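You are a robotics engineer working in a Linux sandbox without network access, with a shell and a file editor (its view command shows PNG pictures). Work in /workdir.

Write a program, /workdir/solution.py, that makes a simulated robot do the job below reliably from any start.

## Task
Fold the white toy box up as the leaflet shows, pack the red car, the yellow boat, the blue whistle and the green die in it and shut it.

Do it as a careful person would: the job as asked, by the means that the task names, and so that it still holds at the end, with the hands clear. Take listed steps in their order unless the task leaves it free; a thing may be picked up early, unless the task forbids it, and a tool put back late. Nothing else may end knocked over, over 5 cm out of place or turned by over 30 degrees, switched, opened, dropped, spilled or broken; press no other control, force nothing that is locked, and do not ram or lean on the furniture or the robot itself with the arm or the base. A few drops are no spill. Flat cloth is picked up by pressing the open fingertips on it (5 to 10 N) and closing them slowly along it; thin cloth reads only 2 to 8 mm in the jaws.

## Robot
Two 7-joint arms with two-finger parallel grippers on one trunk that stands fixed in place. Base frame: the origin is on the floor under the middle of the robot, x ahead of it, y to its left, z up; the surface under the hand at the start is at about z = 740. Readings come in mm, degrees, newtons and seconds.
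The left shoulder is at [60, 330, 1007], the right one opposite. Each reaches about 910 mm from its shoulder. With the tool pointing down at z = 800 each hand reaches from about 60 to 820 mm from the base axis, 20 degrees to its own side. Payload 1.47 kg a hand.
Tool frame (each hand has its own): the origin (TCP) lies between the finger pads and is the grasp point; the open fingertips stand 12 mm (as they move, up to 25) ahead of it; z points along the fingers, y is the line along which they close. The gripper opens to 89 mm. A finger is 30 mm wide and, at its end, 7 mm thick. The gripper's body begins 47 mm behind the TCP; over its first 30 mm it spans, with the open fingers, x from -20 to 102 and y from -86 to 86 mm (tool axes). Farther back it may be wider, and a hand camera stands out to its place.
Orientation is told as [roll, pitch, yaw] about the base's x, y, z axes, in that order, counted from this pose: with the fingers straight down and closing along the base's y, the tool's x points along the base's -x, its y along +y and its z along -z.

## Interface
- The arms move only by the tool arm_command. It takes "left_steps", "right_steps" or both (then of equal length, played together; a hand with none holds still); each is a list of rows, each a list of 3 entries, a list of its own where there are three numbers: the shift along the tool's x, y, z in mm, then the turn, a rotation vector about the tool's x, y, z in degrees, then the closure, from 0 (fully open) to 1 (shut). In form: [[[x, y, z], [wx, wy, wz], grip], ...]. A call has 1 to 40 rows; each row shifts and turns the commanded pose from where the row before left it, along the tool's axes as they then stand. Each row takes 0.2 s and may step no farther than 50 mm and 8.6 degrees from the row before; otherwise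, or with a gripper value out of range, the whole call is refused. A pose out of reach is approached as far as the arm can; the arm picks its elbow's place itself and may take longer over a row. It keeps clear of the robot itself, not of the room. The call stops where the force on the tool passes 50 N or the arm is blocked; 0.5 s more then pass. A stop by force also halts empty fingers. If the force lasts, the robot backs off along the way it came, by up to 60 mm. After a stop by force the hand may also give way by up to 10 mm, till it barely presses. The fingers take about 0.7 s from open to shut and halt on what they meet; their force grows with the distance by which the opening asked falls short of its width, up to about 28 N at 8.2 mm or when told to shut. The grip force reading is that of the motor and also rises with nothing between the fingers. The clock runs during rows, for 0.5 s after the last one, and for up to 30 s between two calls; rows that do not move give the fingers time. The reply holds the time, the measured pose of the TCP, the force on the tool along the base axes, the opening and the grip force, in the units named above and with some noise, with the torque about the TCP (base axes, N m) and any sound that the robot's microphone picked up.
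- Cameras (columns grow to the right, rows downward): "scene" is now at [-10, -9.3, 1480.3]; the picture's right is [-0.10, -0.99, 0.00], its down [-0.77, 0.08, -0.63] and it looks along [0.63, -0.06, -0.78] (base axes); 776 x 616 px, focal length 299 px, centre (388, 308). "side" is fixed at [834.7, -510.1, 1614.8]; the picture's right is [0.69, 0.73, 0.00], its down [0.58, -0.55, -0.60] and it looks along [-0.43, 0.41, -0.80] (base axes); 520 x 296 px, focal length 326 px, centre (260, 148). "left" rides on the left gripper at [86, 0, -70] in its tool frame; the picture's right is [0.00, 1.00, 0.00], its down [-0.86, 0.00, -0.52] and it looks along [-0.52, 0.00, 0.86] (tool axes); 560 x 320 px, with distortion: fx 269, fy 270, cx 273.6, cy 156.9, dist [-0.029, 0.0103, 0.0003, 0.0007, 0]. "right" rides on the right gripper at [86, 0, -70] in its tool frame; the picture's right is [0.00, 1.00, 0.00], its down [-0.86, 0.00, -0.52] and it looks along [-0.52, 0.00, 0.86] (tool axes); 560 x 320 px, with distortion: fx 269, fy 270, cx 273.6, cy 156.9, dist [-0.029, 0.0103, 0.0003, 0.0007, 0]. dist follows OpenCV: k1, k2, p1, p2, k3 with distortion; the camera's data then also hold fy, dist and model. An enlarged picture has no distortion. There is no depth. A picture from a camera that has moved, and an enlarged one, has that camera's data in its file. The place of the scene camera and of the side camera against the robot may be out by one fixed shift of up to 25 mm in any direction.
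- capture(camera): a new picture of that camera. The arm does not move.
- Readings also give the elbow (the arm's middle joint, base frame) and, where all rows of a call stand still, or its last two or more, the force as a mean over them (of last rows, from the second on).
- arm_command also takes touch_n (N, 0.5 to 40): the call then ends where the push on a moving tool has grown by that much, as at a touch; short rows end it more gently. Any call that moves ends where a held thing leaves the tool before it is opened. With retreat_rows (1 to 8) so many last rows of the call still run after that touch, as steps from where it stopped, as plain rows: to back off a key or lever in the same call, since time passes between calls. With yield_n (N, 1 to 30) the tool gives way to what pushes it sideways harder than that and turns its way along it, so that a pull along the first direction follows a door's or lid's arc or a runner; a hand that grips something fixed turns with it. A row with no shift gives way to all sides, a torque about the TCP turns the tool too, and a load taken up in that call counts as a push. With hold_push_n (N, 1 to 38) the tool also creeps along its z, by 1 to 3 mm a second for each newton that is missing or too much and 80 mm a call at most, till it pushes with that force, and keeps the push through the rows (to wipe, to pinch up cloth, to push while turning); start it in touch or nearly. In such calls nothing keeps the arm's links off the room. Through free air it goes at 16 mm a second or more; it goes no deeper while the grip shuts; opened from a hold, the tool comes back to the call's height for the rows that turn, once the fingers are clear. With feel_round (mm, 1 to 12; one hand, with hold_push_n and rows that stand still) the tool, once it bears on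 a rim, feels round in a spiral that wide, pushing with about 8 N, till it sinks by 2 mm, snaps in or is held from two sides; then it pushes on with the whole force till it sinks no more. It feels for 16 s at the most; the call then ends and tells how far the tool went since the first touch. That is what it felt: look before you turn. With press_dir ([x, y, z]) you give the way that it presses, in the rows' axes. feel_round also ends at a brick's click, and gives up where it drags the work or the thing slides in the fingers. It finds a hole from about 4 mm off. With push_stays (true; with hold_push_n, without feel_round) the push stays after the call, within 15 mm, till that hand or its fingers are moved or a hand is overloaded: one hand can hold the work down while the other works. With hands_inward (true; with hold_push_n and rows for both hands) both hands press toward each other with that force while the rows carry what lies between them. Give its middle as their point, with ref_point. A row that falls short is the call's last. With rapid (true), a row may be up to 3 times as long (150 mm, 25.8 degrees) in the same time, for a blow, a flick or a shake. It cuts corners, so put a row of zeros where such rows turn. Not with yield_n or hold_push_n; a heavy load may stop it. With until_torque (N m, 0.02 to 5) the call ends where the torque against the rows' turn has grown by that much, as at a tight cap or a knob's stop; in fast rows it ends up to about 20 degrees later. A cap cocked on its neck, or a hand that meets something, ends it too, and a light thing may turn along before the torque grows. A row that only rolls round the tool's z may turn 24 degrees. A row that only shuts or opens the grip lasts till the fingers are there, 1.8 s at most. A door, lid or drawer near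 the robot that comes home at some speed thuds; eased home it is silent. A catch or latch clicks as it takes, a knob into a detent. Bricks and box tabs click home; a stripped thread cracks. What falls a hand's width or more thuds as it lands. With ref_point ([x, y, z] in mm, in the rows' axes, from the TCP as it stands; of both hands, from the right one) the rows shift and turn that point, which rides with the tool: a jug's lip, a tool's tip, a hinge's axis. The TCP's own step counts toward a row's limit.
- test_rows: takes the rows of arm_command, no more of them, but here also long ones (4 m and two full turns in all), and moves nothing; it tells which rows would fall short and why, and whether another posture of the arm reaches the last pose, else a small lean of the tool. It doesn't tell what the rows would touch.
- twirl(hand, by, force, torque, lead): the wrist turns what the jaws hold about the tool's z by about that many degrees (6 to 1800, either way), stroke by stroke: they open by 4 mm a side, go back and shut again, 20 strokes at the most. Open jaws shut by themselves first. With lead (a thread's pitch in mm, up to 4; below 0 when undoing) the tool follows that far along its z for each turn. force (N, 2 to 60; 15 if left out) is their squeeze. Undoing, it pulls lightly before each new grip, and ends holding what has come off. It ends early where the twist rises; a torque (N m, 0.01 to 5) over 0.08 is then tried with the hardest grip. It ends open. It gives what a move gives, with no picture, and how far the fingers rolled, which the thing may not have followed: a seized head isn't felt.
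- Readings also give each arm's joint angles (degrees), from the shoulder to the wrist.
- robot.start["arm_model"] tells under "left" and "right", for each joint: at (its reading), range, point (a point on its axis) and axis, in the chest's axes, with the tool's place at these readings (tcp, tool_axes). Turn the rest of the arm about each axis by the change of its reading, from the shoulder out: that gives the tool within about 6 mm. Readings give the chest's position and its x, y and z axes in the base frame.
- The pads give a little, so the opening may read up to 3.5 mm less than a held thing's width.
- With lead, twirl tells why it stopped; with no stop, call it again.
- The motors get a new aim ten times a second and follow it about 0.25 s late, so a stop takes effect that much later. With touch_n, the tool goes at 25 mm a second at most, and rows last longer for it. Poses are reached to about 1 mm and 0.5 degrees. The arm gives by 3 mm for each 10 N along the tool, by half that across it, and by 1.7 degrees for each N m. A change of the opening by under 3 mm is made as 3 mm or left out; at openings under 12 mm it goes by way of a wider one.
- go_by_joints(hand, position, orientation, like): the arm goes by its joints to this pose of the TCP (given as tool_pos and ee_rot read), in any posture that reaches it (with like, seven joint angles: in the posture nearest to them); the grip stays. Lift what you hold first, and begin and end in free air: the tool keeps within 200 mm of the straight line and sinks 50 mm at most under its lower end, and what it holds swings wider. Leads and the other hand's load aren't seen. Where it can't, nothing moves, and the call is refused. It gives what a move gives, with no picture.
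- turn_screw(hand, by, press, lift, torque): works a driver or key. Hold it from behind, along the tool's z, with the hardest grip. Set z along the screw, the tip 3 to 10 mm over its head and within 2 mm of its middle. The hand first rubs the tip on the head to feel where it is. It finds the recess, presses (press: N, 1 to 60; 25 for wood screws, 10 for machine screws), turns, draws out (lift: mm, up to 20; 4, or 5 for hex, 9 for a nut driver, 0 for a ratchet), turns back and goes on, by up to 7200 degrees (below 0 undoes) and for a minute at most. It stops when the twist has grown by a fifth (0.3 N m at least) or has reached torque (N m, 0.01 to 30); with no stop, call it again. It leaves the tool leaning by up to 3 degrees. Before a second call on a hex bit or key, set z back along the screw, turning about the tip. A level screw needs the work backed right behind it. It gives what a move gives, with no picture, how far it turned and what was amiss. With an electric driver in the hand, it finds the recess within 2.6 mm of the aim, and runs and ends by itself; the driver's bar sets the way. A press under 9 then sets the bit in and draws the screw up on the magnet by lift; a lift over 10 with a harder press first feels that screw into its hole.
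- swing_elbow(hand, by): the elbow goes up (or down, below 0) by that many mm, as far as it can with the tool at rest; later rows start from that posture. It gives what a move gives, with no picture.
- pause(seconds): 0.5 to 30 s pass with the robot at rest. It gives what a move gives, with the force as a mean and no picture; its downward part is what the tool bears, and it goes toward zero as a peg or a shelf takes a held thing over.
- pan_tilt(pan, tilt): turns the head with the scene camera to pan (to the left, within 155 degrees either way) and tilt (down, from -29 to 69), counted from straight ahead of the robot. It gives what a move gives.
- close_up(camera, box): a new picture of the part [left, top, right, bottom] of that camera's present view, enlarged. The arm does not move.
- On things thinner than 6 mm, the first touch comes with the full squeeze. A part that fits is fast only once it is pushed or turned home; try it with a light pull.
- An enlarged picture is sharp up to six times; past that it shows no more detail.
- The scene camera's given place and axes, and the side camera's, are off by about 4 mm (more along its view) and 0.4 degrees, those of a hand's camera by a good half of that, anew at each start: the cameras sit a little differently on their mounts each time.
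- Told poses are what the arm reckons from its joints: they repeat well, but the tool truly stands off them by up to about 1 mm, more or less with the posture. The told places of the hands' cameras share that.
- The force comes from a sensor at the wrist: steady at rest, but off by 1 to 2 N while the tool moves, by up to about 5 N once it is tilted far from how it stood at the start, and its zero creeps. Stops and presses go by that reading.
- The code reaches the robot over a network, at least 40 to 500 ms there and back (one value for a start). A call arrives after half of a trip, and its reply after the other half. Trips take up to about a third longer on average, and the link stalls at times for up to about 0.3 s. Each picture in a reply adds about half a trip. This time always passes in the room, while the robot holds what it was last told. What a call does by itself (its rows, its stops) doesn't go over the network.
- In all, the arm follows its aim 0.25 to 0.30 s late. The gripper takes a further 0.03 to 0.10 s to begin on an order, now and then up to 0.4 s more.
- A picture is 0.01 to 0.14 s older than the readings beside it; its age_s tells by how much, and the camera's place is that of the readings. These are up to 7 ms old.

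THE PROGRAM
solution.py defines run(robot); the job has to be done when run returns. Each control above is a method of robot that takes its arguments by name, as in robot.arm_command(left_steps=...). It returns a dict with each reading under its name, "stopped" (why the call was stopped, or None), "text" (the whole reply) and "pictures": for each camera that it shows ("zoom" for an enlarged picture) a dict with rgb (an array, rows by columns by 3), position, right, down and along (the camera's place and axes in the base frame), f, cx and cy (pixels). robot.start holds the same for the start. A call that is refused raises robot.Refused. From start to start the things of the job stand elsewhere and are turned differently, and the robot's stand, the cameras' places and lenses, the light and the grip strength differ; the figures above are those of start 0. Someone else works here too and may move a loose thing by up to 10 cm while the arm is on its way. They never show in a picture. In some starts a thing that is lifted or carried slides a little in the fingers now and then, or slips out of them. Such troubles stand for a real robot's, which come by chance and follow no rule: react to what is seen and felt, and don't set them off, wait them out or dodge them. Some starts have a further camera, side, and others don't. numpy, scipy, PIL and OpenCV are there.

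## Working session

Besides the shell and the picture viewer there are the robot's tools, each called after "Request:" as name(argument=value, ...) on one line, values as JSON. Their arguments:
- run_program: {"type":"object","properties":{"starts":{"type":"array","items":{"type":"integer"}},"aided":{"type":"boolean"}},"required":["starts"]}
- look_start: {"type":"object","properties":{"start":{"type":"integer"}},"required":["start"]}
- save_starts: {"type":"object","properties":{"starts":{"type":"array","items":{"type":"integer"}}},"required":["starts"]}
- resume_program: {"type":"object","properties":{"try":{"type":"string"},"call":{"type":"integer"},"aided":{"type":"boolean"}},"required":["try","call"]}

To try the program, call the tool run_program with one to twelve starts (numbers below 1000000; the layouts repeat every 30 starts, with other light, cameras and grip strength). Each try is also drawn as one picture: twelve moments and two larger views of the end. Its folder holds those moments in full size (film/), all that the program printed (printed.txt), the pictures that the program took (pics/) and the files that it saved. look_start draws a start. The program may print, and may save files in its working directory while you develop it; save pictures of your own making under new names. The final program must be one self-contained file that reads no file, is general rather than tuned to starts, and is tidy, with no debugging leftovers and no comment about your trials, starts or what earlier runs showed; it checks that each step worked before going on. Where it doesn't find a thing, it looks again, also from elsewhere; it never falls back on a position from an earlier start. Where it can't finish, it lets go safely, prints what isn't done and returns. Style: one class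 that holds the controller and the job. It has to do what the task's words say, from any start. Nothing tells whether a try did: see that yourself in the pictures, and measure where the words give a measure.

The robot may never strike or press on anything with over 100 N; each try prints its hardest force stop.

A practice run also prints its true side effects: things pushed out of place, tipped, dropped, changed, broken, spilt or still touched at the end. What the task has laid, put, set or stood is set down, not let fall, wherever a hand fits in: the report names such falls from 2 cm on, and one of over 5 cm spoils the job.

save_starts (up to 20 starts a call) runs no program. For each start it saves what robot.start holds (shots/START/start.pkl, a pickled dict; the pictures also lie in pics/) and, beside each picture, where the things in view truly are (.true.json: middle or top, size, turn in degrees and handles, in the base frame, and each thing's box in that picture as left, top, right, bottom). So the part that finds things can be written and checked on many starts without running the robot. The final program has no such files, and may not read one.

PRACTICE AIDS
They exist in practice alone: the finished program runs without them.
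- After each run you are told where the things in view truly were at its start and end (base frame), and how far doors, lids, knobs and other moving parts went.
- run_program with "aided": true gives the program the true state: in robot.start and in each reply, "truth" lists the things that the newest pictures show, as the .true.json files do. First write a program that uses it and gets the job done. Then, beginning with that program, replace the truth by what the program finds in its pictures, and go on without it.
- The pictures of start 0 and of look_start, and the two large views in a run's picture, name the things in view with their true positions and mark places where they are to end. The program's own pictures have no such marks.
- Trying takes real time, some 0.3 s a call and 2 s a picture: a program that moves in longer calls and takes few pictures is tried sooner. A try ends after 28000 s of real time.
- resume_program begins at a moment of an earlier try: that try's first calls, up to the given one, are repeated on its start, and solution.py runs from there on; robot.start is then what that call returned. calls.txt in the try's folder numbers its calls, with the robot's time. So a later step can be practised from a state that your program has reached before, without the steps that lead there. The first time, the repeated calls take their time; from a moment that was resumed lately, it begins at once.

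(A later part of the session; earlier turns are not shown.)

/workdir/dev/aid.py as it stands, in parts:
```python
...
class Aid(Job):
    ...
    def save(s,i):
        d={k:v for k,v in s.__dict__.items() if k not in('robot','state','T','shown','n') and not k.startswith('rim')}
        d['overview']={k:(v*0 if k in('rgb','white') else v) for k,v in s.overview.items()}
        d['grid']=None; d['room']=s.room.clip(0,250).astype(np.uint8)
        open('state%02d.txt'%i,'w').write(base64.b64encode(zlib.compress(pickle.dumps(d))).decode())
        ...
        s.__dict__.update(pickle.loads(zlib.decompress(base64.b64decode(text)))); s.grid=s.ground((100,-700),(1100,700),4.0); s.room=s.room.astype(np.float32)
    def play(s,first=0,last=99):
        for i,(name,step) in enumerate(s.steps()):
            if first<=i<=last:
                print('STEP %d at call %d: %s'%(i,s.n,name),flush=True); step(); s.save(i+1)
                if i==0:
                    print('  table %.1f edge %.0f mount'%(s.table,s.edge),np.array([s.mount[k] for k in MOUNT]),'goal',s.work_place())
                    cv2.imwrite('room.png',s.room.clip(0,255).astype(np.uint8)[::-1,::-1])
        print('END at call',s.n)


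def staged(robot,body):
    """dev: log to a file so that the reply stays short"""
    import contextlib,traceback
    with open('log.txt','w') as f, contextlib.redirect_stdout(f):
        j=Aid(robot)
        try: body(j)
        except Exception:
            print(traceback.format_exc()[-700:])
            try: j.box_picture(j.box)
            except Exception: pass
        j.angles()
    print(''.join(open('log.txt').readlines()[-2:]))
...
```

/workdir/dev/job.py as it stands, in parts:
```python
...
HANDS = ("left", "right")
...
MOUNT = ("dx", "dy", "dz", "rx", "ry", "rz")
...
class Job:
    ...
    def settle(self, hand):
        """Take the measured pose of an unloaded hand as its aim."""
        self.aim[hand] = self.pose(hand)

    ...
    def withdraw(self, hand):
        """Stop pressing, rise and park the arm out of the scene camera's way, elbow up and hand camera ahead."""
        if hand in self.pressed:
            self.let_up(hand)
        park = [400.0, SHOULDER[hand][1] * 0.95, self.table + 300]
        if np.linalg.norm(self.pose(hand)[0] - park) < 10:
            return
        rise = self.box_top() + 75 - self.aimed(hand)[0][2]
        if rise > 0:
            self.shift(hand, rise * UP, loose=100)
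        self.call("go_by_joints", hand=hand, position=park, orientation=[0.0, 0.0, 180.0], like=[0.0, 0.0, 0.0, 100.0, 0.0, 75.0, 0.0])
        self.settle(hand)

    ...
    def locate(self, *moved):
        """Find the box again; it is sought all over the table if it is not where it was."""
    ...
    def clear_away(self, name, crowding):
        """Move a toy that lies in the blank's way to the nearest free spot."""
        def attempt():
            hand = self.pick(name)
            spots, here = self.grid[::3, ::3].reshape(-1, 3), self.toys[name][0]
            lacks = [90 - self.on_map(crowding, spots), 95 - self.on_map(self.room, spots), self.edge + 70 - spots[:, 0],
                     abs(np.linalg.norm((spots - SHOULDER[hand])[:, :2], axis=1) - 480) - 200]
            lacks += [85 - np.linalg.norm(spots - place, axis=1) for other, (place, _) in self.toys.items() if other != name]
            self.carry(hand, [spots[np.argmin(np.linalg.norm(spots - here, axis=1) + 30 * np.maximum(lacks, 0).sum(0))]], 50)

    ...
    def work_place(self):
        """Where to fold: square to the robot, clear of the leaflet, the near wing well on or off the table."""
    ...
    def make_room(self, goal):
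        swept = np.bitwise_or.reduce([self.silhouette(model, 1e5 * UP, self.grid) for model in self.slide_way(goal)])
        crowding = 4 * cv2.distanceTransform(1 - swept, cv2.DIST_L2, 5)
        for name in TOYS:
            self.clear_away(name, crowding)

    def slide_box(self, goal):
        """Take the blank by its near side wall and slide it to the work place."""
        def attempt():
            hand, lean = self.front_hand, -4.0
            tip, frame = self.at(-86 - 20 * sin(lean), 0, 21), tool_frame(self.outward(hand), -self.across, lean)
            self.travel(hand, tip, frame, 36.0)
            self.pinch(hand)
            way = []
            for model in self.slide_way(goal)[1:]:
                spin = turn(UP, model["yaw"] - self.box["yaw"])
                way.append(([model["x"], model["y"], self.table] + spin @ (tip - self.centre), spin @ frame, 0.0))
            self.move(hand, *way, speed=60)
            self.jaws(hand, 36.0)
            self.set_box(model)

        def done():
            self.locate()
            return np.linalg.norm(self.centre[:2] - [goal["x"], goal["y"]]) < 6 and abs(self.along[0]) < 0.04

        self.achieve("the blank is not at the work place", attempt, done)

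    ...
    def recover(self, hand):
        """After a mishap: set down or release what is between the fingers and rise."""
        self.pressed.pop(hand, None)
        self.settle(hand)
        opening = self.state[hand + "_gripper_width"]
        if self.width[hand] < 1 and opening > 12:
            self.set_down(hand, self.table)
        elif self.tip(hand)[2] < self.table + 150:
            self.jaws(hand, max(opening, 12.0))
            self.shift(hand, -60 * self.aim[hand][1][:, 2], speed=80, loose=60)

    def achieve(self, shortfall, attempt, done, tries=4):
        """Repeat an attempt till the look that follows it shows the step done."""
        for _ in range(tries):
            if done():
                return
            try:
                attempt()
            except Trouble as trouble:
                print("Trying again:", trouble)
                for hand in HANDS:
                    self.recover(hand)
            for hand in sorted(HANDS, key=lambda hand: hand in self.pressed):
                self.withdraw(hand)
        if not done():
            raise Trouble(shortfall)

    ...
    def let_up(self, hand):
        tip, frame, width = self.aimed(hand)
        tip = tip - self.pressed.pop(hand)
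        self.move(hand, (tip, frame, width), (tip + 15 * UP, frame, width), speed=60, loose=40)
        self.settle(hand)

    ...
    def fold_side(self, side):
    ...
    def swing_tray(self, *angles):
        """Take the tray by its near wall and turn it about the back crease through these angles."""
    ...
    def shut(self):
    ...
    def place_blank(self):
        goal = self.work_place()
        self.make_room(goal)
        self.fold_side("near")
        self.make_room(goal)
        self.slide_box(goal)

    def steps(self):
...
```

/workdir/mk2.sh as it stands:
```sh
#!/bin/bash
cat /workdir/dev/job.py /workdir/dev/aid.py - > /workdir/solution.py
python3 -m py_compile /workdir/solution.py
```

```bash
cd /workdir && python3 - <<'EOF'
p='dev/job.py'; s=open(p).read()
def rep(a,b):
    global s
    assert s.count(a)==1,(a,s.count(a))
    s=s.replace(a,b)
rep('''                print("Trying again:", trouble)
                for hand in HANDS:
                    self.recover(hand)
            for hand in sorted(HANDS, key=lambda hand: hand in self.pressed):
                self.withdraw(hand)
''','''                print("Trying again:", trouble)
                self.let_go()
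            for hand in sorted(HANDS, key=lambda hand: hand in self.pressed):
                self.withdraw(hand)
''')
rep('''    def achieve(self, shortfall''','''    def let_go(self):
        for hand in sorted(HANDS, key=lambda hand: hand in self.pressed):
            for action in (self.recover, self.withdraw):
                try:
                    action(hand)
                except Trouble as trouble:
                    print("While letting go:", trouble)

    def achieve(self, shortfall''')
rep('''        self.pressed.pop(hand, None)
        self.settle(hand)
        opening''','''        if hand in self.pressed:
            return self.let_up(hand)
        self.settle(hand)
        opening''')
rep('''        goal = self.work_place()
        self.make_room(goal)
        self.fold_side("near")
        self.make_room(goal)
        self.slide_box(goal)
''','''        self.make_room(self.work_place())
        self.fold_side("near")
        self.slide_box()
''')
rep('''    def slide_box(self, goal):
        """Take the blank by its near side wall and slide it to the work place."""
        def attempt():
''','''    def slide_box(self, tolerance=6):
        """Take the box by its near side wall and slide it to the work place."""
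        goal = self.work_place()

        def attempt():
            self.make_room(goal)
            self.locate()
''')
rep('''[goal["x"], goal["y"]]) < 6 and abs(self.along[0]) < 0.04''','''[goal["x"], goal["y"]]) < tolerance and abs(self.along[0]) < 0.007 * tolerance''')
rep('''        def attempt():
            self.swing_tray(50''','''        self.slide_box(10)

        def attempt():
            self.swing_tray(50''')
s=s.rstrip('\n')+'''

    def run(self):
        steps, setbacks = self.steps(), 0
        while steps and setbacks < 3:
            try:
                steps[0][1]()
                steps.pop(0)
            except Trouble as trouble:
                print("Could not %s: %s" % (steps[0][0], trouble))
                setbacks += 1
                self.let_go()
        print("Not done: " + "; ".join(name for name, _ in steps) if steps else "The box is folded, packed and shut.")
'''
open(p,'w').write(s)
p='dev/aid.py'; s=open(p).read()
i=s.index('    def play('); j=s.index('def staged')
s=s[:i]+'''    def steps(s):
        def wrap(i,name,step):
            def go():
                print('STEP %d at call %d, %.0fs: %s'%(i,s.n,s.state['clock'],name),flush=True); step(); s.save(i+1)
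                if i==0:
                    print('  table %.1f edge %.0f mount'%(s.table,s.edge),np.array([s.mount[k] for k in MOUNT]),'goal',s.work_place())
                    cv2.imwrite('room.png',s.room.clip(0,255).astype(np.uint8)[::-1,::-1])
            return name,go
        return [wrap(i,*st) for i,st in enumerate(super().steps()) if s.span[0]<=i<=s.span[1]]
    def play(s,first=0,last=99):
        s.span=(first,last); s.run()


'''+s[j:]
s=s.replace("not in('robot','state','T','shown','n')","not in('robot','state','T','shown','n','span')")
open(p,'w').write(s)
EOF
cat > sum.sh <<'EOF'
#!/bin/bash
# sum.sh RUNDIR-PREFIX: mishaps, with the step and log line at which they came
for d in /workdir/runs/$1*; do echo "== $(basename $d)"; awk '/^STEP/{st=$2} /^[0-9]+ /{n=$1} /Trying|Could not|While let|Not done|Error|  table |The box is/{print "s" st " c" n ": " $0}' $d/log.txt | cut -c1-${2:-150}; done
EOF
cat > show.sh <<'EOF'
#!/bin/bash
# show.sh RUNDIR from to: the log between two calls
awk -v a=$2 -v b=$3 '/^[0-9]+ /{n=$1} n>=a && n<=b' /workdir/runs/$1/log.txt | sed 's/ L\[[-01 ]*\]//; s/ R\[[-01 ]*\]//; s/\[(.*times; it has.*//; s/  */ /g; s/stopped in row/stop/' | cut -c1-${4:-140}
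EOF
chmod +x show.sh; ./mk2.sh <<'EOF'
def body(j): j.play()
EOF
```

```text
(no output)
```

Request:
run_program(starts=[0,1,2,3,5,6,8,9], aided=true)

```text
start 0: the program ran to its end; ended at 847 s after 413 calls; force stops 0; side effects: none; picture: runs/059_start0/film.png
truly, at the start (base frame, mm): white toy box middle [565.0, -50.0, 741.0], turned 146.0 degrees; red car middle [571.0, 210.0, 749.0], turned -88.0 degrees; white toy box inside top [564.0, -51.0, 742.0], turned 146.0 degrees; yellow boat middle [433.0, -435.0, 750.0], turned 126.0 degrees; blue whistle middle [682.0, -296.0, 748.0], turned -176.0 degrees; green die middle [551.0, 407.0, 750.0], turned 160.0 degrees; white toy box lid middle [456.0, -209.0, 741.0], turned to 0.0 degrees (shut 90.0, open 0.0); white toy box right front ear middle [529.0, 95.0, 741.0], turned to -0.0 degrees (shut 90.0, open 0.0); white toy box lid flap middle [405.0, -284.0, 741.0], turned to 0.0 degrees (shut 90.0, open 0.0); white toy box right lid wing middle [370.0, -154.0, 741.0], turned to 0.0 degrees (shut 90.0, open 0.0); white toy box left lid wing middle [539.0, -270.0, 741.0], turned to 0.0 degrees (shut 90.0, open 0.0); white toy box back wall middle [510.0, -131.0, 741.0], turned to -0.0 degrees (shut 90.0, open 0.0); white toy box right side middle [472.0, 13.0, 741.0], turned to -0.0 degrees (shut 90.0, open 0.0); white toy box right back ear middle [418.0, -68.0, 741.0], turned to 0.0 degrees (shut 90.0, open 0.0); white toy box left back ear middle [602.0, -194.0, 741.0], turned to 0.0 degrees (shut 90.0, open 0.0); white toy box front wall middle [620.0, 31.0, 741.0], turned to -0.0 degrees (shut 90.0, open 0.0)
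truly, at the end (base frame, mm): white toy box middle [517.0, 44.0, 741.0], turned 179.0 degrees; red car middle [549.0, 72.0, 751.0], turned -91.0 degrees; white toy box inside top [517.0, 42.0, 742.0], turned 179.0 degrees; yellow boat middle [486.0, 67.0, 752.0], turned 94.0 degrees; blue whistle middle [542.0, 6.0, 750.0], turned -119.0 degrees; green die middle [484.0, 5.0, 752.0], turned 89.0 degrees; white toy box wall top middle [519.0, 114.0, 793.0], turned to 89.0 degrees (shut 90.0, open 0.0); white toy box right front ear middle [462.0, 115.0, 767.0], turned to 89.6 degrees (shut 90.0, open 0.0); white toy box front wall middle [519.0, 116.0, 767.0], turned to 89.5 degrees (shut 90.0, open 0.0); white toy box lid flap middle [519.0, 107.0, 773.0], turned to 88.2 degrees (shut 90.0, open 0.0); white toy box inner wall middle [519.0, 111.0, 767.0], turned to 90.2 degrees (shut 90.0, open 0.0); white toy box right lid wing middle [434.0, 44.0, 774.0], turned to 88.1 degrees (shut 90.0, open 0.0); white toy box left front ear middle [576.0, 112.0, 767.0], turned to 89.6 degrees (shut 90.0, open 0.0); white toy box right side middle [432.0, 46.0, 767.0], turned to 90.2 degrees (shut 90.0, open 0.0); white toy box lid middle [517.0, 38.0, 794.0], turned to 91.6 degrees (shut 90.0, open 0.0); white toy box right back ear middle [458.0, -25.0, 767.0], turned to 89.5 degrees (shut 90.0, open 0.0)
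truly, parts that move: white toy box lid turns from 90 (shut) to 0 (open) degrees: 0 at the start, -0.6 to 94.2 on the way, 91.6 at the end; white toy box right front ear turns from 90 (shut) to 0 (open) degrees: -0 at the start, -27.7 to 154.7 on the way, 89.6 at the end; white toy box lid flap turns from 90 (shut) to 0 (open) degrees: 0 at the start, 0 to 149.4 on the way, 88.2 at the end; white toy box right lid wing turns from 90 (shut) to 0 (open) degrees: 0 at the start, 0 to 146.6 on the way, 88.1 at the end; white toy box left lid wing turns from 90 (shut) to 0 (open) degrees: 0 at the start, 0 to 147.3 on the way, 88 at the end; white toy box back wall turns from 90 (shut) to 0 (open) degrees: -0 at the start, -1.1 to 90.5 on the way, 90.5 at the end; white toy box right side turns from 90 (shut) to 0 (open) degrees: -0 at the start, -0 to 149 on the way, 90.2 at the end; white toy box right back ear turns from 90 (shut) to 0 (open) degrees: 0 at the start, -27.7 to 154.2 on the way, 89.5 at the end
The box is folded, packed and shut.
ANGLES Rs=90.2 Ls=89.2 fw=89.5 top=89.0 in=90.2 bw=90.5 lid=91.6 flap=88.2 Lw=88.0 Rw=88.1 Lfe=89.6 Rfe=89.6 Lbe=86.5 Rbe=89.5

start 1: the program ran to its end; ended at 969 s after 617 calls; force stops 0; side effects: none; picture: runs/059_start1/film.png
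truly, at the start (base frame, mm): white toy box middle [557.0, 73.0, 741.0], turned 179.0 degrees; red car middle [514.0, 417.0, 749.0], turned -73.0 degrees; white toy box inside top [557.0, 72.0, 742.0], turned 179.0 degrees; yellow boat middle [820.0, -345.0, 750.0], turned -41.0 degrees; blue whistle middle [647.0, -408.0, 748.0], turned -94.0 degrees; green die middle [678.0, 366.0, 750.0], turned 95.0 degrees; white toy box inner wall middle [561.0, 227.0, 741.0], turned to -0.0 degrees (shut 90.0, open 0.0); white toy box right front ear middle [448.0, 174.0, 741.0], turned to -0.0 degrees (shut 90.0, open 0.0); white toy box wall top middle [560.0, 199.0, 741.0], turned to -0.0 degrees (shut 90.0, open 0.0); white toy box front wall middle [559.0, 171.0, 741.0], turned to -0.0 degrees (shut 90.0, open 0.0); white toy box right lid wing middle [450.0, -121.0, 741.0], turned to 0.0 degrees (shut 90.0, open 0.0); white toy box lid flap middle [550.0, -210.0, 741.0], turned to 0.0 degrees (shut 90.0, open 0.0); white toy box right side middle [445.0, 75.0, 741.0], turned to -0.0 degrees (shut 90.0, open 0.0); white toy box left front ear middle [671.0, 169.0, 741.0], turned to -0.0 degrees (shut 90.0, open 0.0); white toy box lid middle [552.0, -120.0, 741.0], turned to 0.0 degrees (shut 90.0, open 0.0); white toy box right back ear middle [443.0, -22.0, 741.0], turned to 0.0 degrees (shut 90.0, open 0.0)
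truly, at the end (base frame, mm): white toy box middle [529.0, 74.0, 741.0], turned 179.0 degrees; red car middle [514.0, 417.0, 749.0], turned -73.0 degrees; white toy box inside top [529.0, 73.0, 742.0], turned 179.0 degrees; yellow boat middle [820.0, -345.0, 750.0], turned -41.0 degrees; blue whistle middle [647.0, -408.0, 748.0], turned -94.0 degrees; green die middle [678.0, 366.0, 750.0], turned 95.0 degrees; white toy box right front ear middle [430.0, 176.0, 762.0], turned to 0.1 degrees (shut 90.0, open 0.0); white toy box inner wall middle [532.0, 229.0, 741.0], turned to -0.0 degrees (shut 90.0, open 0.0); white toy box lid flap middle [523.0, -209.0, 741.0], turned to -0.0 degrees (shut 90.0, open 0.0); white toy box wall top middle [531.0, 201.0, 741.0], turned to -0.0 degrees (shut 90.0, open 0.0); white toy box front wall middle [531.0, 173.0, 741.0], turned to 0.0 degrees (shut 90.0, open 0.0); white toy box right lid wing middle [422.0, -120.0, 741.0], turned to -0.0 degrees (shut 90.0, open 0.0); white toy box right side middle [428.0, 77.0, 762.0], turned to 54.6 degrees (shut 90.0, open 0.0); white toy box lid middle [525.0, -118.0, 741.0], turned to -0.0 degrees (shut 90.0, open 0.0); white toy box right back ear middle [426.0, -21.0, 762.0], turned to 0.0 degrees (shut 90.0, open 0.0); white toy box left front ear middle [643.0, 171.0, 741.0], turned to 0.1 degrees (shut 90.0, open 0.0)
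truly, parts that move: white toy box inner wall turns from 90 (shut) to 0 (open) degrees: -0 at the start, -0 to -0 on the way, -0 at the end; white toy box right front ear turns from 90 (shut) to 0 (open) degrees: -0 at the start, -0 to 0.2 on the way, 0.1 at the end; white toy box wall top turns from 90 (shut) to 0 (open) degrees: -0 at the start, -0 to -0 on the way, -0 at the end; white toy box front wall turns from 90 (shut) to 0 (open) degrees: -0 at the start, -0 to 0.1 on the way, 0 at the end; white toy box right lid wing turns from 90 (shut) to 0 (open) degrees: 0 at the start, 0 to 0 on the way, -0 at the end; white toy box lid flap turns from 90 (shut) to 0 (open) degrees: 0 at the start, 0 to 0 on the way, -0 at the end; white toy box right side turns from 90 (shut) to 0 (open) degrees: -0 at the start, -0.1 to 117.5 on the way, 54.6 at the end; white toy box left front ear turns from 90 (shut) to 0 (open) degrees: -0 at the start, -0 to 0.1 on the way, 0.1 at the end
Not done: fold up the near side; fold up the far side; fold in the front ears; fold in the back ears; fold and lock the front wall; fold up the back wall and lid; fold the lid's flap; fold the near wing; fold the far wing; stand the box on its floor; pack the red car; pack the yellow boat; pack the blue whistle; pack the green die; shut the lid
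ANGLES Rs=54.6 Ls=0.3 fw=0.0 top=-0.0 in=-0.0 bw=0.0 lid=-0.0 flap=-0.0 Lw=0.0 Rw=-0.0 Lfe=0.1 Rfe=0.1 Lbe=0.2 Rbe=0.0

start 2: the program ran to its end; ended at 806 s after 440 calls; force stops 1, the hardest at 50 N; side effects: none; picture: runs/059_start2/film.png
truly, at the start (base frame, mm): white toy box middle [606.0, -5.0, 741.0], turned 148.0 degrees; red car middle [650.0, 374.0, 749.0], turned -139.0 degrees; white toy box inside top [606.0, -6.0, 742.0], turned 148.0 degrees; yellow boat middle [559.0, -332.0, 750.0], turned -19.0 degrees; blue whistle middle [683.0, -329.0, 748.0], turned 87.0 degrees; green die middle [503.0, 163.0, 750.0], turned 130.0 degrees; white toy box right side middle [511.0, 54.0, 741.0], turned to -0.0 degrees (shut 90.0, open 0.0); white toy box right front ear middle [563.0, 138.0, 741.0], turned to -0.0 degrees (shut 90.0, open 0.0); white toy box right back ear middle [460.0, -29.0, 741.0], turned to 0.0 degrees (shut 90.0, open 0.0); white toy box lid flap middle [457.0, -246.0, 741.0], turned to 0.0 degrees (shut 90.0, open 0.0); white toy box front wall middle [658.0, 79.0, 741.0], turned to -0.0 degrees (shut 90.0, open 0.0); white toy box wall top middle [673.0, 103.0, 741.0], turned to -0.0 degrees (shut 90.0, open 0.0); white toy box right lid wing middle [416.0, -118.0, 741.0], turned to 0.0 degrees (shut 90.0, open 0.0); white toy box lid middle [505.0, -169.0, 741.0], turned to 0.0 degrees (shut 90.0, open 0.0); white toy box inner wall middle [687.0, 127.0, 741.0], turned to -0.0 degrees (shut 90.0, open 0.0); white toy box back wall middle [555.0, -88.0, 741.0], turned to -0.0 degrees (shut 90.0, open 0.0)
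truly, at the end (base frame, mm): white toy box middle [518.0, 46.0, 741.0], turned -180.0 degrees; red car middle [551.0, 74.0, 751.0], turned -93.0 degrees; white toy box inside top [518.0, 45.0, 742.0], turned -180.0 degrees; yellow boat middle [487.0, 67.0, 752.0], turned 90.0 degrees; blue whistle middle [553.0, 24.0, 750.0], turned 87.0 degrees; green die middle [487.0, 4.0, 752.0], turned -90.0 degrees; white toy box wall top middle [517.0, 116.0, 793.0], turned to 87.9 degrees (shut 90.0, open 0.0); white toy box right front ear middle [461.0, 115.0, 767.0], turned to 89.6 degrees (shut 90.0, open 0.0); white toy box front wall middle [517.0, 118.0, 767.0], turned to 89.5 degrees (shut 90.0, open 0.0); white toy box lid flap middle [517.0, 110.0, 770.0], turned to 87.3 degrees (shut 90.0, open 0.0); white toy box inner wall middle [517.0, 113.0, 768.0], turned to 91.3 degrees (shut 90.0, open 0.0); white toy box left front ear middle [574.0, 116.0, 767.0], turned to 89.6 degrees (shut 90.0, open 0.0); white toy box right lid wing middle [435.0, 43.0, 773.0], turned to 90.0 degrees (shut 90.0, open 0.0); white toy box right side middle [432.0, 45.0, 767.0], turned to 90.0 degrees (shut 90.0, open 0.0); white toy box lid middle [518.0, 40.0, 793.0], turned to 92.6 degrees (shut 90.0, open 0.0); white toy box right back ear middle [460.0, -24.0, 767.0], turned to 89.5 degrees (shut 90.0, open 0.0)
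truly, parts that move: white toy box right side turns from 90 (shut) to 0 (open) degrees: -0 at the start, -0 to 149.9 on the way, 90 at the end; white toy box right front ear turns from 90 (shut) to 0 (open) degrees: -0 at the start, -27.7 to 151.7 on the way, 89.6 at the end; white toy box right back ear turns from 90 (shut) to 0 (open) degrees: 0 at the start, -27.7 to 152.5 on the way, 89.5 at the end; white toy box lid flap turns from 90 (shut) to 0 (open) degrees: 0 at the start, 0 to 148.7 on the way, 87.3 at the end; white toy box front wall turns from 90 (shut) to 0 (open) degrees: -0 at the start, -0.1 to 90.6 on the way, 89.5 at the end; white toy box wall top turns from 90 (shut) to 0 (open) degrees: -0 at the start, -0 to 89.8 on the way, 87.9 at the end; white toy box right lid wing turns from 90 (shut) to 0 (open) degrees: 0 at the start, -0.1 to 152 on the way, 90 at the end; white toy box lid turns from 90 (shut) to 0 (open) degrees: 0 at the start, -0.8 to 93.7 on the way, 92.6 at the end
The box is folded, packed and shut.
ANGLES Rs=90.0 Ls=89.5 fw=89.5 top=87.9 in=91.3 bw=90.3 lid=92.6 flap=87.3 Lw=88.0 Rw=90.0 Lfe=89.6 Rfe=89.6 Lbe=86.2 Rbe=89.5

start 3: the program ran to its end; ended at 412 s after 265 calls; force stops 0; side effects: none; picture: runs/059_start3/film.png
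truly, at the start (base frame, mm): white toy box middle [623.0, 91.0, 741.0], turned 143.0 degrees; red car middle [635.0, 339.0, 749.0], turned 76.0 degrees; white toy box inside top [623.0, 90.0, 742.0], turned 143.0 degrees; yellow boat middle [590.0, -243.0, 750.0], turned -100.0 degrees; blue whistle middle [502.0, -234.0, 748.0], turned 153.0 degrees; green die middle [513.0, 366.0, 750.0], turned -104.0 degrees; white toy box lid flap middle [453.0, -135.0, 741.0], turned to 0.0 degrees (shut 90.0, open 0.0); white toy box lid middle [508.0, -63.0, 741.0], turned to 0.0 degrees (shut 90.0, open 0.0); white toy box right lid wing middle [423.0, -4.0, 741.0], turned to 0.0 degrees (shut 90.0, open 0.0); white toy box left lid wing middle [588.0, -127.0, 741.0], turned to 0.0 degrees (shut 90.0, open 0.0); white toy box back wall middle [564.0, 13.0, 741.0], turned to -0.0 degrees (shut 90.0, open 0.0); white toy box right back ear middle [475.0, 81.0, 741.0], turned to 0.0 degrees (shut 90.0, open 0.0); white toy box left back ear middle [654.0, -54.0, 741.0], turned to 0.0 degrees (shut 90.0, open 0.0); white toy box right side middle [534.0, 159.0, 741.0], turned to -0.0 degrees (shut 90.0, open 0.0); white toy box right front ear middle [593.0, 238.0, 741.0], turned to -0.0 degrees (shut 90.0, open 0.0); white toy box left side middle [713.0, 24.0, 741.0], turned to -0.0 degrees (shut 90.0, open 0.0)
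truly, at the end (base frame, mm): white toy box middle [616.0, 95.0, 741.0], turned 144.0 degrees; red car middle [642.0, 368.0, 749.0], turned -88.0 degrees; white toy box inside top [615.0, 95.0, 742.0], turned 144.0 degrees; yellow boat middle [665.0, -285.0, 750.0], turned -88.0 degrees; blue whistle middle [502.0, -355.0, 748.0], turned -119.0 degrees; green die middle [513.0, 366.0, 750.0], turned -104.0 degrees; white toy box lid flap middle [448.0, -132.0, 741.0], turned to -0.0 degrees (shut 90.0, open 0.0); white toy box right side middle [526.0, 162.0, 741.0], turned to 0.0 degrees (shut 90.0, open 0.0); white toy box right front ear middle [585.0, 241.0, 741.0], turned to 0.0 degrees (shut 90.0, open 0.0); white toy box right back ear middle [468.0, 83.0, 741.0], turned to 0.0 degrees (shut 90.0, open 0.0); white toy box left lid wing middle [582.0, -123.0, 741.0], turned to 0.1 degrees (shut 90.0, open 0.0); white toy box lid middle [501.0, -60.0, 741.0], turned to 0.0 degrees (shut 90.0, open 0.0); white axle pin middle [553.0, -590.0, 759.0], turned 0.0 degrees; white toy box front wall middle [674.0, 175.0, 741.0], turned to 0.0 degrees (shut 90.0, open 0.0); white toy box right lid wing middle [417.0, -1.0, 741.0], turned to 0.0 degrees (shut 90.0, open 0.0); white toy box wall top middle [691.0, 197.0, 741.0], turned to -0.0 degrees (shut 90.0, open 0.0)
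truly, parts that move: white toy box lid flap turns from 90 (shut) to 0 (open) degrees: 0 at the start, 0 to 0 on the way, -0 at the end; white toy box lid turns from 90 (shut) to 0 (open) degrees: 0 at the start, 0 to 0 on the way, 0 at the end; white toy box right lid wing turns from 90 (shut) to 0 (open) degrees: 0 at the start, 0 to 0 on the way, 0 at the end; white toy box left lid wing turns from 90 (shut) to 0 (open) degrees: 0 at the start, 0 to 0.1 on the way, 0.1 at the end; white toy box back wall turns from 90 (shut) to 0 (open) degrees: -0 at the start, -0 to -0 on the way, -0 at the end; white toy box right back ear turns from 90 (shut) to 0 (open) degrees: 0 at the start, 0 to 0.1 on the way, 0 at the end; white toy box left back ear turns from 90 (shut) to 0 (open) degrees: 0 at the start, 0 to 0.1 on the way, 0.1 at the end; white toy box right side turns from 90 (shut) to 0 (open) degrees: -0 at the start, -0 to -0 on the way, 0 at the end
Not done: fold up the near side; fold up the far side; fold in the front ears; fold in the back ears; fold and lock the front wall; fold up the back wall and lid; fold the lid's flap; fold the near wing; fold the far wing; stand the box on its floor; pack the red car; pack the yellow boat; pack the blue whistle; pack the green die; shut the lid
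ANGLES Rs=0.0 Ls=0.1 fw=0.0 top=-0.0 in=-0.0 bw=-0.0 lid=0.0 flap=-0.0 Lw=0.1 Rw=0.0 Lfe=0.0 Rfe=0.0 Lbe=0.1 Rbe=0.0

start 5: the program ran to its end; ended at 835 s after 449 calls; force stops 1, the hardest at 61 N; side effects: none; picture: runs/059_start5/film.png
truly, at the start (base frame, mm): white toy box middle [627.0, 62.0, 741.0], turned 172.0 degrees; red car middle [632.0, 335.0, 749.0], turned 4.0 degrees; white toy box inside top [626.0, 61.0, 742.0], turned 172.0 degrees; yellow boat middle [690.0, -357.0, 750.0], turned -102.0 degrees; blue whistle middle [816.0, -241.0, 748.0], turned 102.0 degrees; green die middle [635.0, 275.0, 750.0], turned 13.0 degrees; yellow felt plug middle [522.0, -645.0, 753.0], turned -90.0 degrees; green wiper cup middle [545.0, -718.0, 754.0], turned -90.0 degrees; ball bearing middle [584.0, -660.0, 758.0], turned 0.0 degrees; white axle pin middle [603.0, -590.0, 759.0], turned 0.0 degrees; ball bearing middle [648.0, -660.0, 758.0], turned 0.0 degrees; white toy box right front ear middle [530.0, 176.0, 741.0], turned to -0.0 degrees (shut 90.0, open 0.0); white axle pin middle [651.0, -590.0, 759.0], turned 180.0 degrees; white toy box right side middle [516.0, 78.0, 741.0], turned to -0.0 degrees (shut 90.0, open 0.0); white axle pin middle [699.0, -590.0, 759.0], turned 180.0 degrees; ball bearing middle [712.0, -660.0, 758.0], turned 0.0 degrees
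truly, at the end (base frame, mm): white toy box middle [568.0, 55.0, 741.0], turned -179.0 degrees; red car middle [598.0, 80.0, 751.0], turned 90.0 degrees; white toy box inside top [568.0, 53.0, 742.0], turned -179.0 degrees; yellow boat middle [533.0, 71.0, 752.0], turned -83.0 degrees; blue whistle middle [600.0, 28.0, 750.0], turned 89.0 degrees; green die middle [536.0, 13.0, 752.0], turned -90.0 degrees; white toy box right front ear middle [510.0, 124.0, 767.0], turned to 89.6 degrees (shut 90.0, open 0.0); white toy box wall top middle [567.0, 125.0, 793.0], turned to 90.8 degrees (shut 90.0, open 0.0); white toy box right lid wing middle [486.0, -23.0, 849.0], turned to 86.8 degrees (shut 90.0, open 0.0); white toy box lid flap middle [569.0, -12.0, 914.0], turned to 88.6 degrees (shut 90.0, open 0.0); white toy box front wall middle [567.0, 127.0, 767.0], turned to 89.5 degrees (shut 90.0, open 0.0); white toy box lid middle [569.0, -43.0, 848.0], turned to 48.3 degrees (shut 90.0, open 0.0); white toy box inner wall middle [567.0, 122.0, 767.0], turned to 88.4 degrees (shut 90.0, open 0.0); white toy box right side middle [482.0, 53.0, 767.0], turned to 89.5 degrees (shut 90.0, open 0.0); white toy box left front ear middle [624.0, 125.0, 767.0], turned to 89.6 degrees (shut 90.0, open 0.0); white toy box right back ear middle [511.0, -15.0, 767.0], turned to 92.1 degrees (shut 90.0, open 0.0)
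truly, parts that move: white toy box right front ear turns from 90 (shut) to 0 (open) degrees: -0 at the start, -25.2 to 151.7 on the way, 89.6 at the end; white toy box right side turns from 90 (shut) to 0 (open) degrees: -0 at the start, -0 to 148.1 on the way, 89.5 at the end; white toy box lid flap turns from 90 (shut) to 0 (open) degrees: 0 at the start, 0 to 148.8 on the way, 88.6 at the end; white toy box right lid wing turns from 90 (shut) to 0 (open) degrees: 0 at the start, -0.1 to 149.7 on the way, 86.8 at the end; white toy box inner wall turns from 90 (shut) to 0 (open) degrees: -0 at the start, -0 to 134.4 on the way, 88.4 at the end; white toy box lid turns from 90 (shut) to 0 (open) degrees: 0 at the start, -0.8 to 88.8 on the way, 48.3 at the end; white toy box wall top turns from 90 (shut) to 0 (open) degrees: -0 at the start, -2.8 to 91.5 on the way, 90.8 at the end; white toy box front wall turns from 90 (shut) to 0 (open) degrees: -0 at the start, -0.1 to 90.5 on the way, 89.5 at the end
Not done: shut the lid
ANGLES Rs=89.5 Ls=89.3 fw=89.5 top=90.8 in=88.4 bw=90.4 lid=48.3 flap=88.6 Lw=86.8 Rw=86.8 Lfe=89.6 Rfe=89.6 Lbe=89.0 Rbe=92.1

start 6: the program ran to its end; ended at 830 s after 463 calls; force stops 0; side effects: none; picture: runs/059_start6/film.png
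truly, at the start (base frame, mm): white toy box middle [565.0, 76.0, 741.0], turned -164.0 degrees; red car middle [403.0, 69.0, 749.0], turned 112.0 degrees; white toy box inside top [565.0, 75.0, 742.0], turned -164.0 degrees; yellow boat middle [738.0, -352.0, 750.0], turned 125.0 degrees; blue whistle middle [681.0, -280.0, 748.0], turned 130.0 degrees; green die middle [541.0, 306.0, 750.0], turned 176.0 degrees; white toy box inner wall middle [523.0, 225.0, 741.0], turned to -0.0 degrees (shut 90.0, open 0.0); white toy box wall top middle [530.0, 198.0, 741.0], turned to -0.0 degrees (shut 90.0, open 0.0); white toy box front wall middle [538.0, 170.0, 741.0], turned to -0.0 degrees (shut 90.0, open 0.0); white toy box right front ear middle [430.0, 141.0, 741.0], turned to -0.0 degrees (shut 90.0, open 0.0); white toy box left front ear middle [645.0, 201.0, 741.0], turned to -0.0 degrees (shut 90.0, open 0.0); white toy box right side middle [457.0, 45.0, 741.0], turned to -0.0 degrees (shut 90.0, open 0.0); yellow felt plug middle [422.0, -645.0, 753.0], turned -90.0 degrees; white toy box left side middle [672.0, 106.0, 741.0], turned to -0.0 degrees (shut 90.0, open 0.0); ball bearing middle [484.0, -660.0, 758.0], turned 0.0 degrees; white axle pin middle [503.0, -590.0, 759.0], turned 0.0 degrees
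truly, at the end (base frame, mm): white toy box middle [517.0, 48.0, 741.0], turned 179.0 degrees; red car middle [550.0, 76.0, 751.0], turned 89.0 degrees; white toy box inside top [517.0, 46.0, 742.0], turned 179.0 degrees; yellow boat middle [487.0, 75.0, 752.0], turned 95.0 degrees; blue whistle middle [552.0, 13.0, 750.0], turned -97.0 degrees; green die middle [485.0, 10.0, 752.0], turned -1.0 degrees; white toy box wall top middle [518.0, 118.0, 793.0], turned to 88.7 degrees (shut 90.0, open 0.0); white toy box right front ear middle [461.0, 118.0, 767.0], turned to 89.6 degrees (shut 90.0, open 0.0); white toy box front wall middle [518.0, 120.0, 767.0], turned to 89.5 degrees (shut 90.0, open 0.0); white toy box lid flap middle [518.0, 111.0, 773.0], turned to 88.2 degrees (shut 90.0, open 0.0); white toy box inner wall middle [518.0, 115.0, 767.0], turned to 90.5 degrees (shut 90.0, open 0.0); white toy box right lid wing middle [434.0, 47.0, 774.0], turned to 88.1 degrees (shut 90.0, open 0.0); white toy box left front ear middle [575.0, 117.0, 767.0], turned to 89.6 degrees (shut 90.0, open 0.0); white toy box right side middle [431.0, 49.0, 767.0], turned to 90.1 degrees (shut 90.0, open 0.0); white toy box lid middle [517.0, 42.0, 794.0], turned to 91.6 degrees (shut 90.0, open 0.0); white axle pin middle [503.0, -590.0, 759.0], turned 0.0 degrees
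truly, parts that move: white toy box inner wall turns from 90 (shut) to 0 (open) degrees: -0 at the start, -0 to 133.8 on the way, 90.5 at the end; white toy box wall top turns from 90 (shut) to 0 (open) degrees: -0 at the start, -0 to 90.6 on the way, 88.7 at the end; white toy box front wall turns from 90 (shut) to 0 (open) degrees: -0 at the start, -0.1 to 90.6 on the way, 89.5 at the end; white toy box right front ear turns from 90 (shut) to 0 (open) degrees: -0 at the start, -53.9 to 150.3 on the way, 89.6 at the end; white toy box left front ear turns from 90 (shut) to 0 (open) degrees: -0 at the start, -26.7 to 154 on the way, 89.6 at the end; white toy box right side turns from 90 (shut) to 0 (open) degrees: -0 at the start, -0.1 to 155.9 on the way, 90.1 at the end; white toy box left side turns from 90 (shut) to 0 (open) degrees: -0 at the start, -0 to 148.6 on the way, 89.5 at the end; white toy box right lid wing turns from 90 (shut) to 0 (open) degrees: 0 at the start, 0 to 147.9 on the way, 88.1 at the end
The box is folded, packed and shut.
ANGLES Rs=90.1 Ls=89.5 fw=89.5 top=88.7 in=90.5 bw=90.5 lid=91.6 flap=88.2 Lw=88.6 Rw=88.1 Lfe=89.6 Rfe=89.6 Lbe=87.6 Rbe=87.0

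start 8: the program ran to its end; ended at 1008 s after 482 calls; force stops 0; side effects: none; picture: runs/059_start8/film.png
truly, at the start (base frame, mm): white toy box middle [591.0, 186.0, 741.0], turned 159.0 degrees; red car middle [703.0, 428.0, 749.0], turned 12.0 degrees; white toy box inside top [591.0, 185.0, 742.0], turned 159.0 degrees; yellow boat middle [696.0, -179.0, 750.0], turned -80.0 degrees; blue whistle middle [530.0, -194.0, 748.0], turned 92.0 degrees; green die middle [439.0, 272.0, 750.0], turned -20.0 degrees; white toy box lid flap middle [491.0, -79.0, 741.0], turned to 0.0 degrees (shut 90.0, open 0.0); white toy box lid middle [523.0, 6.0, 741.0], turned to 0.0 degrees (shut 90.0, open 0.0); white toy box right lid wing middle [425.0, 39.0, 741.0], turned to 0.0 degrees (shut 90.0, open 0.0); white toy box left lid wing middle [617.0, -34.0, 741.0], turned to 0.0 degrees (shut 90.0, open 0.0); white toy box right front ear middle [521.0, 318.0, 741.0], turned to -0.0 degrees (shut 90.0, open 0.0); white toy box right side middle [486.0, 225.0, 741.0], turned to -0.0 degrees (shut 90.0, open 0.0); white toy box back wall middle [556.0, 94.0, 741.0], turned to -0.0 degrees (shut 90.0, open 0.0); white toy box right back ear middle [452.0, 134.0, 741.0], turned to 0.0 degrees (shut 90.0, open 0.0); white toy box left back ear middle [661.0, 55.0, 741.0], turned to 0.0 degrees (shut 90.0, open 0.0); white toy box front wall middle [626.0, 278.0, 741.0], turned to -0.0 degrees (shut 90.0, open 0.0)
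truly, at the end (base frame, mm): white toy box middle [522.0, 41.0, 741.0], turned 177.0 degrees; red car middle [552.0, 62.0, 751.0], turned 87.0 degrees; white toy box inside top [522.0, 39.0, 742.0], turned 177.0 degrees; yellow boat middle [490.0, 64.0, 752.0], turned -90.0 degrees; blue whistle middle [548.0, -1.0, 750.0], turned -94.0 degrees; green die middle [488.0, 1.0, 752.0], turned 179.0 degrees; white toy box lid flap middle [518.0, -21.0, 912.0], turned to 89.3 degrees (shut 90.0, open 0.0); white toy box lid middle [516.0, -54.0, 848.0], turned to 50.2 degrees (shut 90.0, open 0.0); white toy box right lid wing middle [435.0, -29.0, 848.0], turned to 90.6 degrees (shut 90.0, open 0.0); white toy box wall top middle [525.0, 111.0, 793.0], turned to 89.8 degrees (shut 90.0, open 0.0); white toy box right front ear middle [469.0, 114.0, 766.0], turned to 89.6 degrees (shut 90.0, open 0.0); white toy box front wall middle [526.0, 113.0, 767.0], turned to 89.5 degrees (shut 90.0, open 0.0); white axle pin middle [553.0, -489.0, 759.0], turned 0.0 degrees; white toy box inner wall middle [525.0, 108.0, 767.0], turned to 89.4 degrees (shut 90.0, open 0.0); yellow felt plug middle [472.0, -545.0, 753.0], turned -90.0 degrees; white axle pin middle [601.0, -489.0, 759.0], turned 180.0 degrees
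truly, parts that move: white toy box lid flap turns from 90 (shut) to 0 (open) degrees: 0 at the start, 0 to 149 on the way, 89.3 at the end; white toy box lid turns from 90 (shut) to 0 (open) degrees: 0 at the start, -0.7 to 90.9 on the way, 50.2 at the end; white toy box right lid wing turns from 90 (shut) to 0 (open) degrees: 0 at the start, -0.3 to 152.8 on the way, 90.6 at the end; white toy box left lid wing turns from 90 (shut) to 0 (open) degrees: 0 at the start, 0 to 148.3 on the way, 87.9 at the end; white toy box right front ear turns from 90 (shut) to 0 (open) degrees: -0 at the start, -67.6 to 153.1 on the way, 89.6 at the end; white toy box right side turns from 90 (shut) to 0 (open) degrees: -0 at the start, -0 to 159.8 on the way, 90.8 at the end; white toy box back wall turns from 90 (shut) to 0 (open) degrees: -0 at the start, -1.2 to 90.5 on the way, 90.5 at the end; white toy box right back ear turns from 90 (shut) to 0 (open) degrees: 0 at the start, -67.5 to 156.7 on the way, 88.6 at the end
Not done: shut the lid
ANGLES Rs=90.8 Ls=89.1 fw=89.5 top=89.8 in=89.4 bw=90.5 lid=50.2 flap=89.3 Lw=87.9 Rw=90.6 Lfe=89.6 Rfe=89.6 Lbe=85.9 Rbe=88.6

start 9: the program ran to its end; ended at 610 s after 267 calls; force stops 0; side effects: none; picture: runs/059_start9/film.png
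truly, at the start (base frame, mm): white toy box middle [499.0, 52.0, 741.0], turned 6.0 degrees; red car middle [674.0, 319.0, 749.0], turned 123.0 degrees; white toy box inside top [499.0, 54.0, 742.0], turned 6.0 degrees; yellow boat middle [725.0, -340.0, 750.0], turned 122.0 degrees; blue whistle middle [470.0, -367.0, 748.0], turned -24.0 degrees; green die middle [690.0, 408.0, 750.0], turned -21.0 degrees; white toy box lid middle [479.0, 244.0, 741.0], turned to 0.0 degrees (shut 90.0, open 0.0); white toy box lid flap middle [470.0, 334.0, 741.0], turned to 0.0 degrees (shut 90.0, open 0.0); white toy box left lid wing middle [377.0, 237.0, 741.0], turned to 0.0 degrees (shut 90.0, open 0.0); white toy box back wall middle [489.0, 150.0, 741.0], turned to -0.0 degrees (shut 90.0, open 0.0); white toy box right lid wing middle [581.0, 258.0, 741.0], turned to 0.0 degrees (shut 90.0, open 0.0); white toy box left back ear middle [378.0, 138.0, 741.0], turned to 0.0 degrees (shut 90.0, open 0.0); white toy box right back ear middle [600.0, 161.0, 741.0], turned to 0.0 degrees (shut 90.0, open 0.0); white toy box inner wall middle [514.0, -101.0, 741.0], turned to -0.0 degrees (shut 90.0, open 0.0); white toy box left front ear middle [397.0, -57.0, 741.0], turned to -0.0 degrees (shut 90.0, open 0.0); white toy box wall top middle [511.0, -73.0, 741.0], turned to -0.0 degrees (shut 90.0, open 0.0)
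truly, at the end (base frame, mm): white toy box middle [497.0, 57.0, 741.0], turned 6.0 degrees; red car middle [709.0, 319.0, 749.0], turned 5.0 degrees; white toy box inside top [497.0, 59.0, 742.0], turned 6.0 degrees; yellow boat middle [725.0, -340.0, 750.0], turned 122.0 degrees; blue whistle middle [470.0, -367.0, 748.0], turned -24.0 degrees; green die middle [690.0, 408.0, 750.0], turned -21.0 degrees; white toy box lid flap middle [465.0, 339.0, 741.0], turned to 0.0 degrees (shut 90.0, open 0.0); white toy box left lid wing middle [373.0, 241.0, 741.0], turned to -0.0 degrees (shut 90.0, open 0.0); white toy box lid middle [476.0, 249.0, 741.0], turned to -0.0 degrees (shut 90.0, open 0.0); white toy box left back ear middle [389.0, 139.0, 768.0], turned to -30.8 degrees (shut 90.0, open 0.0); white toy box back wall middle [486.0, 155.0, 741.0], turned to 0.0 degrees (shut 90.0, open 0.0); white toy box right lid wing middle [577.0, 264.0, 741.0], turned to 0.0 degrees (shut 90.0, open 0.0); white toy box left front ear middle [409.0, -48.0, 768.0], turned to -30.9 degrees (shut 90.0, open 0.0); white toy box left side middle [413.0, 48.0, 767.0], turned to 93.6 degrees (shut 90.0, open 0.0); white toy box inner wall middle [515.0, -96.0, 741.0], turned to -0.0 degrees (shut 90.0, open 0.0); white toy box right back ear middle [597.0, 167.0, 741.0], turned to 0.5 degrees (shut 90.0, open 0.0)
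truly, parts that move: white toy box lid turns from 90 (shut) to 0 (open) degrees: 0 at the start, -0.2 to 0 on the way, -0 at the end; white toy box lid flap turns from 90 (shut) to 0 (open) degrees: 0 at the start, 0 to 0 on the way, 0 at the end; white toy box left lid wing turns from 90 (shut) to 0 (open) degrees: 0 at the start, 0 to 0 on the way, -0 at the end; white toy box back wall turns from 90 (shut) to 0 (open) degrees: -0 at the start, -0 to 0.3 on the way, 0 at the end; white toy box right lid wing turns from 90 (shut) to 0 (open) degrees: 0 at the start, 0 to 0 on the way, 0 at the end; white toy box left back ear turns from 90 (shut) to 0 (open) degrees: 0 at the start, -56.7 to 0.1 on the way, -30.8 at the end; white toy box right back ear turns from 90 (shut) to 0 (open) degrees: 0 at the start, 0 to 0.5 on the way, 0.5 at the end; white toy box inner wall turns from 90 (shut) to 0 (open) degrees: -0 at the start, -0 to -0 on the way, -0 at the end
Not done: fold up the near side; fold up the far side; fold in the front ears; fold in the back ears; fold and lock the front wall; fold up the back wall and lid; fold the lid's flap; fold the near wing; fold the far wing; stand the box on its floor; pack the red car; pack the yellow boat; pack the blue whistle; pack the green die; shut the lid
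ANGLES Rs=0.4 Ls=93.6 fw=0.0 top=-0.0 in=-0.0 bw=0.0 lid=-0.0 flap=0.0 Lw=-0.0 Rw=0.0 Lfe=-30.9 Rfe=0.0 Lbe=-30.8 Rbe=0.5
```

```bash
cd /workdir; ./sum.sh 059
```

```text
== 059_start0
s0 c27:   table 741.1 edge 360 mount [-10.7  -6.2  -2.7   0.1  -0.1  -0.2] goal {'x': np.float64(508.5), 'y': np.float64(50.0), 'yaw': np.float64(-90.
s15 c412: The box is folded, packed and shut.
== 059_start1
s0 c27:   table 740.1 edge 412 mount [-10.1 -12.1  -0.3   0.4   0.5   0.1] goal {'x': np.float64(507.5), 'y': np.float64(50.0), 'yaw': np.float64(-90.
s1 c125: Trying again: a panel keeps slipping off the finger
s1 c177: Trying again: a panel keeps slipping off the finger
s1 c184: Could not fold up the near side: the near side will not stay up
s1 c237: Trying again: a panel keeps slipping off the finger
s1 c289: Trying again: a panel keeps slipping off the finger
s1 c341: Trying again: a panel keeps slipping off the finger
s1 c393: Trying again: a panel keeps slipping off the finger
s1 c400: Could not fold up the near side: the near side will not stay up
s1 c454: Trying again: a panel keeps slipping off the finger
s1 c506: Trying again: a panel keeps slipping off the finger
s1 c558: Trying again: a panel keeps slipping off the finger
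s1 c609: Trying again: a panel keeps slipping off the finger
s1 c616: Could not fold up the near side: the near side will not stay up
s1 c616: Not done: fold up the near side; fold up the far side; fold in the front ears; fold in the back ears; fold and lock the front wall; fold up t
== 059_start2
s0 c28:   table 740.6 edge 412 mount [23.9 -2.2 -5.8  0.2 -0.2  0.3] goal {'x': np.float64(507.5), 'y': np.float64(50.0), 'yaw': np.float64(-90.0)}
s9 c312: Trying again: the right hand did not get there: stopped in row 14 (right hand): the force on the tool passed its limit at 50 N (the readings 
s15 c439: The box is folded, packed and shut.
== 059_start3
s0 c27:   table 741.1 edge 412 mount [ -0.6 -18.6   3.4  -0.2   0.    0.1] goal {'x': np.float64(507.5), 'y': np.float64(50.0), 'yaw': np.float64(-90.
s1 c48: Trying again: the left hand did not get there: stopped in row 15 (left hand): the arm was blocked (forearm on something outside); the commande
s1 c63: Trying again: the left hand did not get there: stopped in row 13 (left hand): the arm was blocked (forearm on something outside); the commande
s1 c112: Trying again: the right hand did not get there: 103 mm short
s1 c124: Trying again: the right hand did not get there: 102 mm short
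s1 c135: Trying again: the right hand did not get there: 103 mm short
s1 c147: Trying again: the right hand did not get there: 102 mm short
s1 c153: Could not fold up the near side: the near side will not stay up
s1 c168: Trying again: the right hand did not get there: 105 mm short
s1 c179: Trying again: the right hand did not get there: 102 mm short
s1 c191: Trying again: the right hand did not get there: 102 mm short
s1 c203: Trying again: the right hand did not get there: 104 mm short
s1 c209: Could not fold up the near side: the near side will not stay up
s1 c224: Trying again: the right hand did not get there: 103 mm short
s1 c235: Trying again: the right hand did not get there: 103 mm short
s1 c247: Trying again: the right hand did not get there: 101 mm short
s1 c258: Trying again: the right hand did not get there: 101 mm short
s1 c264: Could not fold up the near side: the near side will not stay up
s1 c264: Not done: fold up the near side; fold up the far side; fold in the front ears; fold in the back ears; fold and lock the front wall; fold up t
== 059_start5
s0 c28:   table 740.9 edge 461 mount [ 5.5 16.1  6.4  0.4 -0.3 -0.2] goal {'x': np.float64(557.0), 'y': np.float64(50.0), 'yaw': np.float64(-90.0)}
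s12 c349: Trying again: the fingers missed the yellow boat
s15 c418: Trying again: the right hand did not get there: 23 mm short
s15 c427: Trying again: the right hand did not get there: stopped in row 30 (right hand): the force on the tool passed its limit at 61 N (the readings
s15 c431: Could not shut the lid: the box cannot be made out
s15 c431: Could not shut the lid: the box cannot be made out
s15 c431: Could not shut the lid: the box cannot be made out
s15 c431: Not done: shut the lid
== 059_start6
s0 c27:   table 740.8 edge 360 mount [12.3 -2.6  5.  -0.1  0.1  0.2] goal {'x': np.float64(508.5), 'y': np.float64(50.0), 'yaw': np.float64(-90.0)}
s15 c462: The box is folded, packed and shut.
== 059_start8
s0 c27:   table 739.6 edge 410 mount [-17.3  -1.5  11.    0.1  -0.   -0.2] goal {'x': np.float64(506.0), 'y': np.float64(50.0), 'yaw': np.float64(-90.
s1 c120: Trying again: the right hand did not get there: 9 mm short
s15 c461: Trying again: the right hand did not get there: 27 mm short
s15 c464: Could not shut the lid: the box cannot be made out
s15 c464: Could not shut the lid: the box cannot be made out
s15 c464: Could not shut the lid: the box cannot be made out
s15 c464: Not done: shut the lid
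== 059_start9
s0 c27:   table 741.2 edge 212 mount [ 6.2 -6.1  1.8 -0.4 -0.2  0.2] goal {'x': np.float64(486.0), 'y': np.float64(-50.0), 'yaw': np.float64(90.0)}
s1 c48: Trying again: the left hand did not get there: stopped in row 19 (left hand): the arm was blocked; the commanded pose is now the measured one
s1 c51: While letting go: the left hand did not get there: stopped in row 2 (left hand): the arm was blocked; the commanded pose is now the measured o
s1 c52: While letting go: the left hand did not get there: stopped in row 2 (left hand): the arm was blocked; the commanded pose is now the measured o
s1 c136: Could not fold up the near side: the near side will not stay up
s1 c201: Could not fold up the near side: the near side will not stay up
s1 c266: Could not fold up the near side: the near side will not stay up
s1 c266: Not done: fold up the near side; fold up the far side; fold in the front ears; fold in the back ears; fold and lock the front wall; fold up t
```

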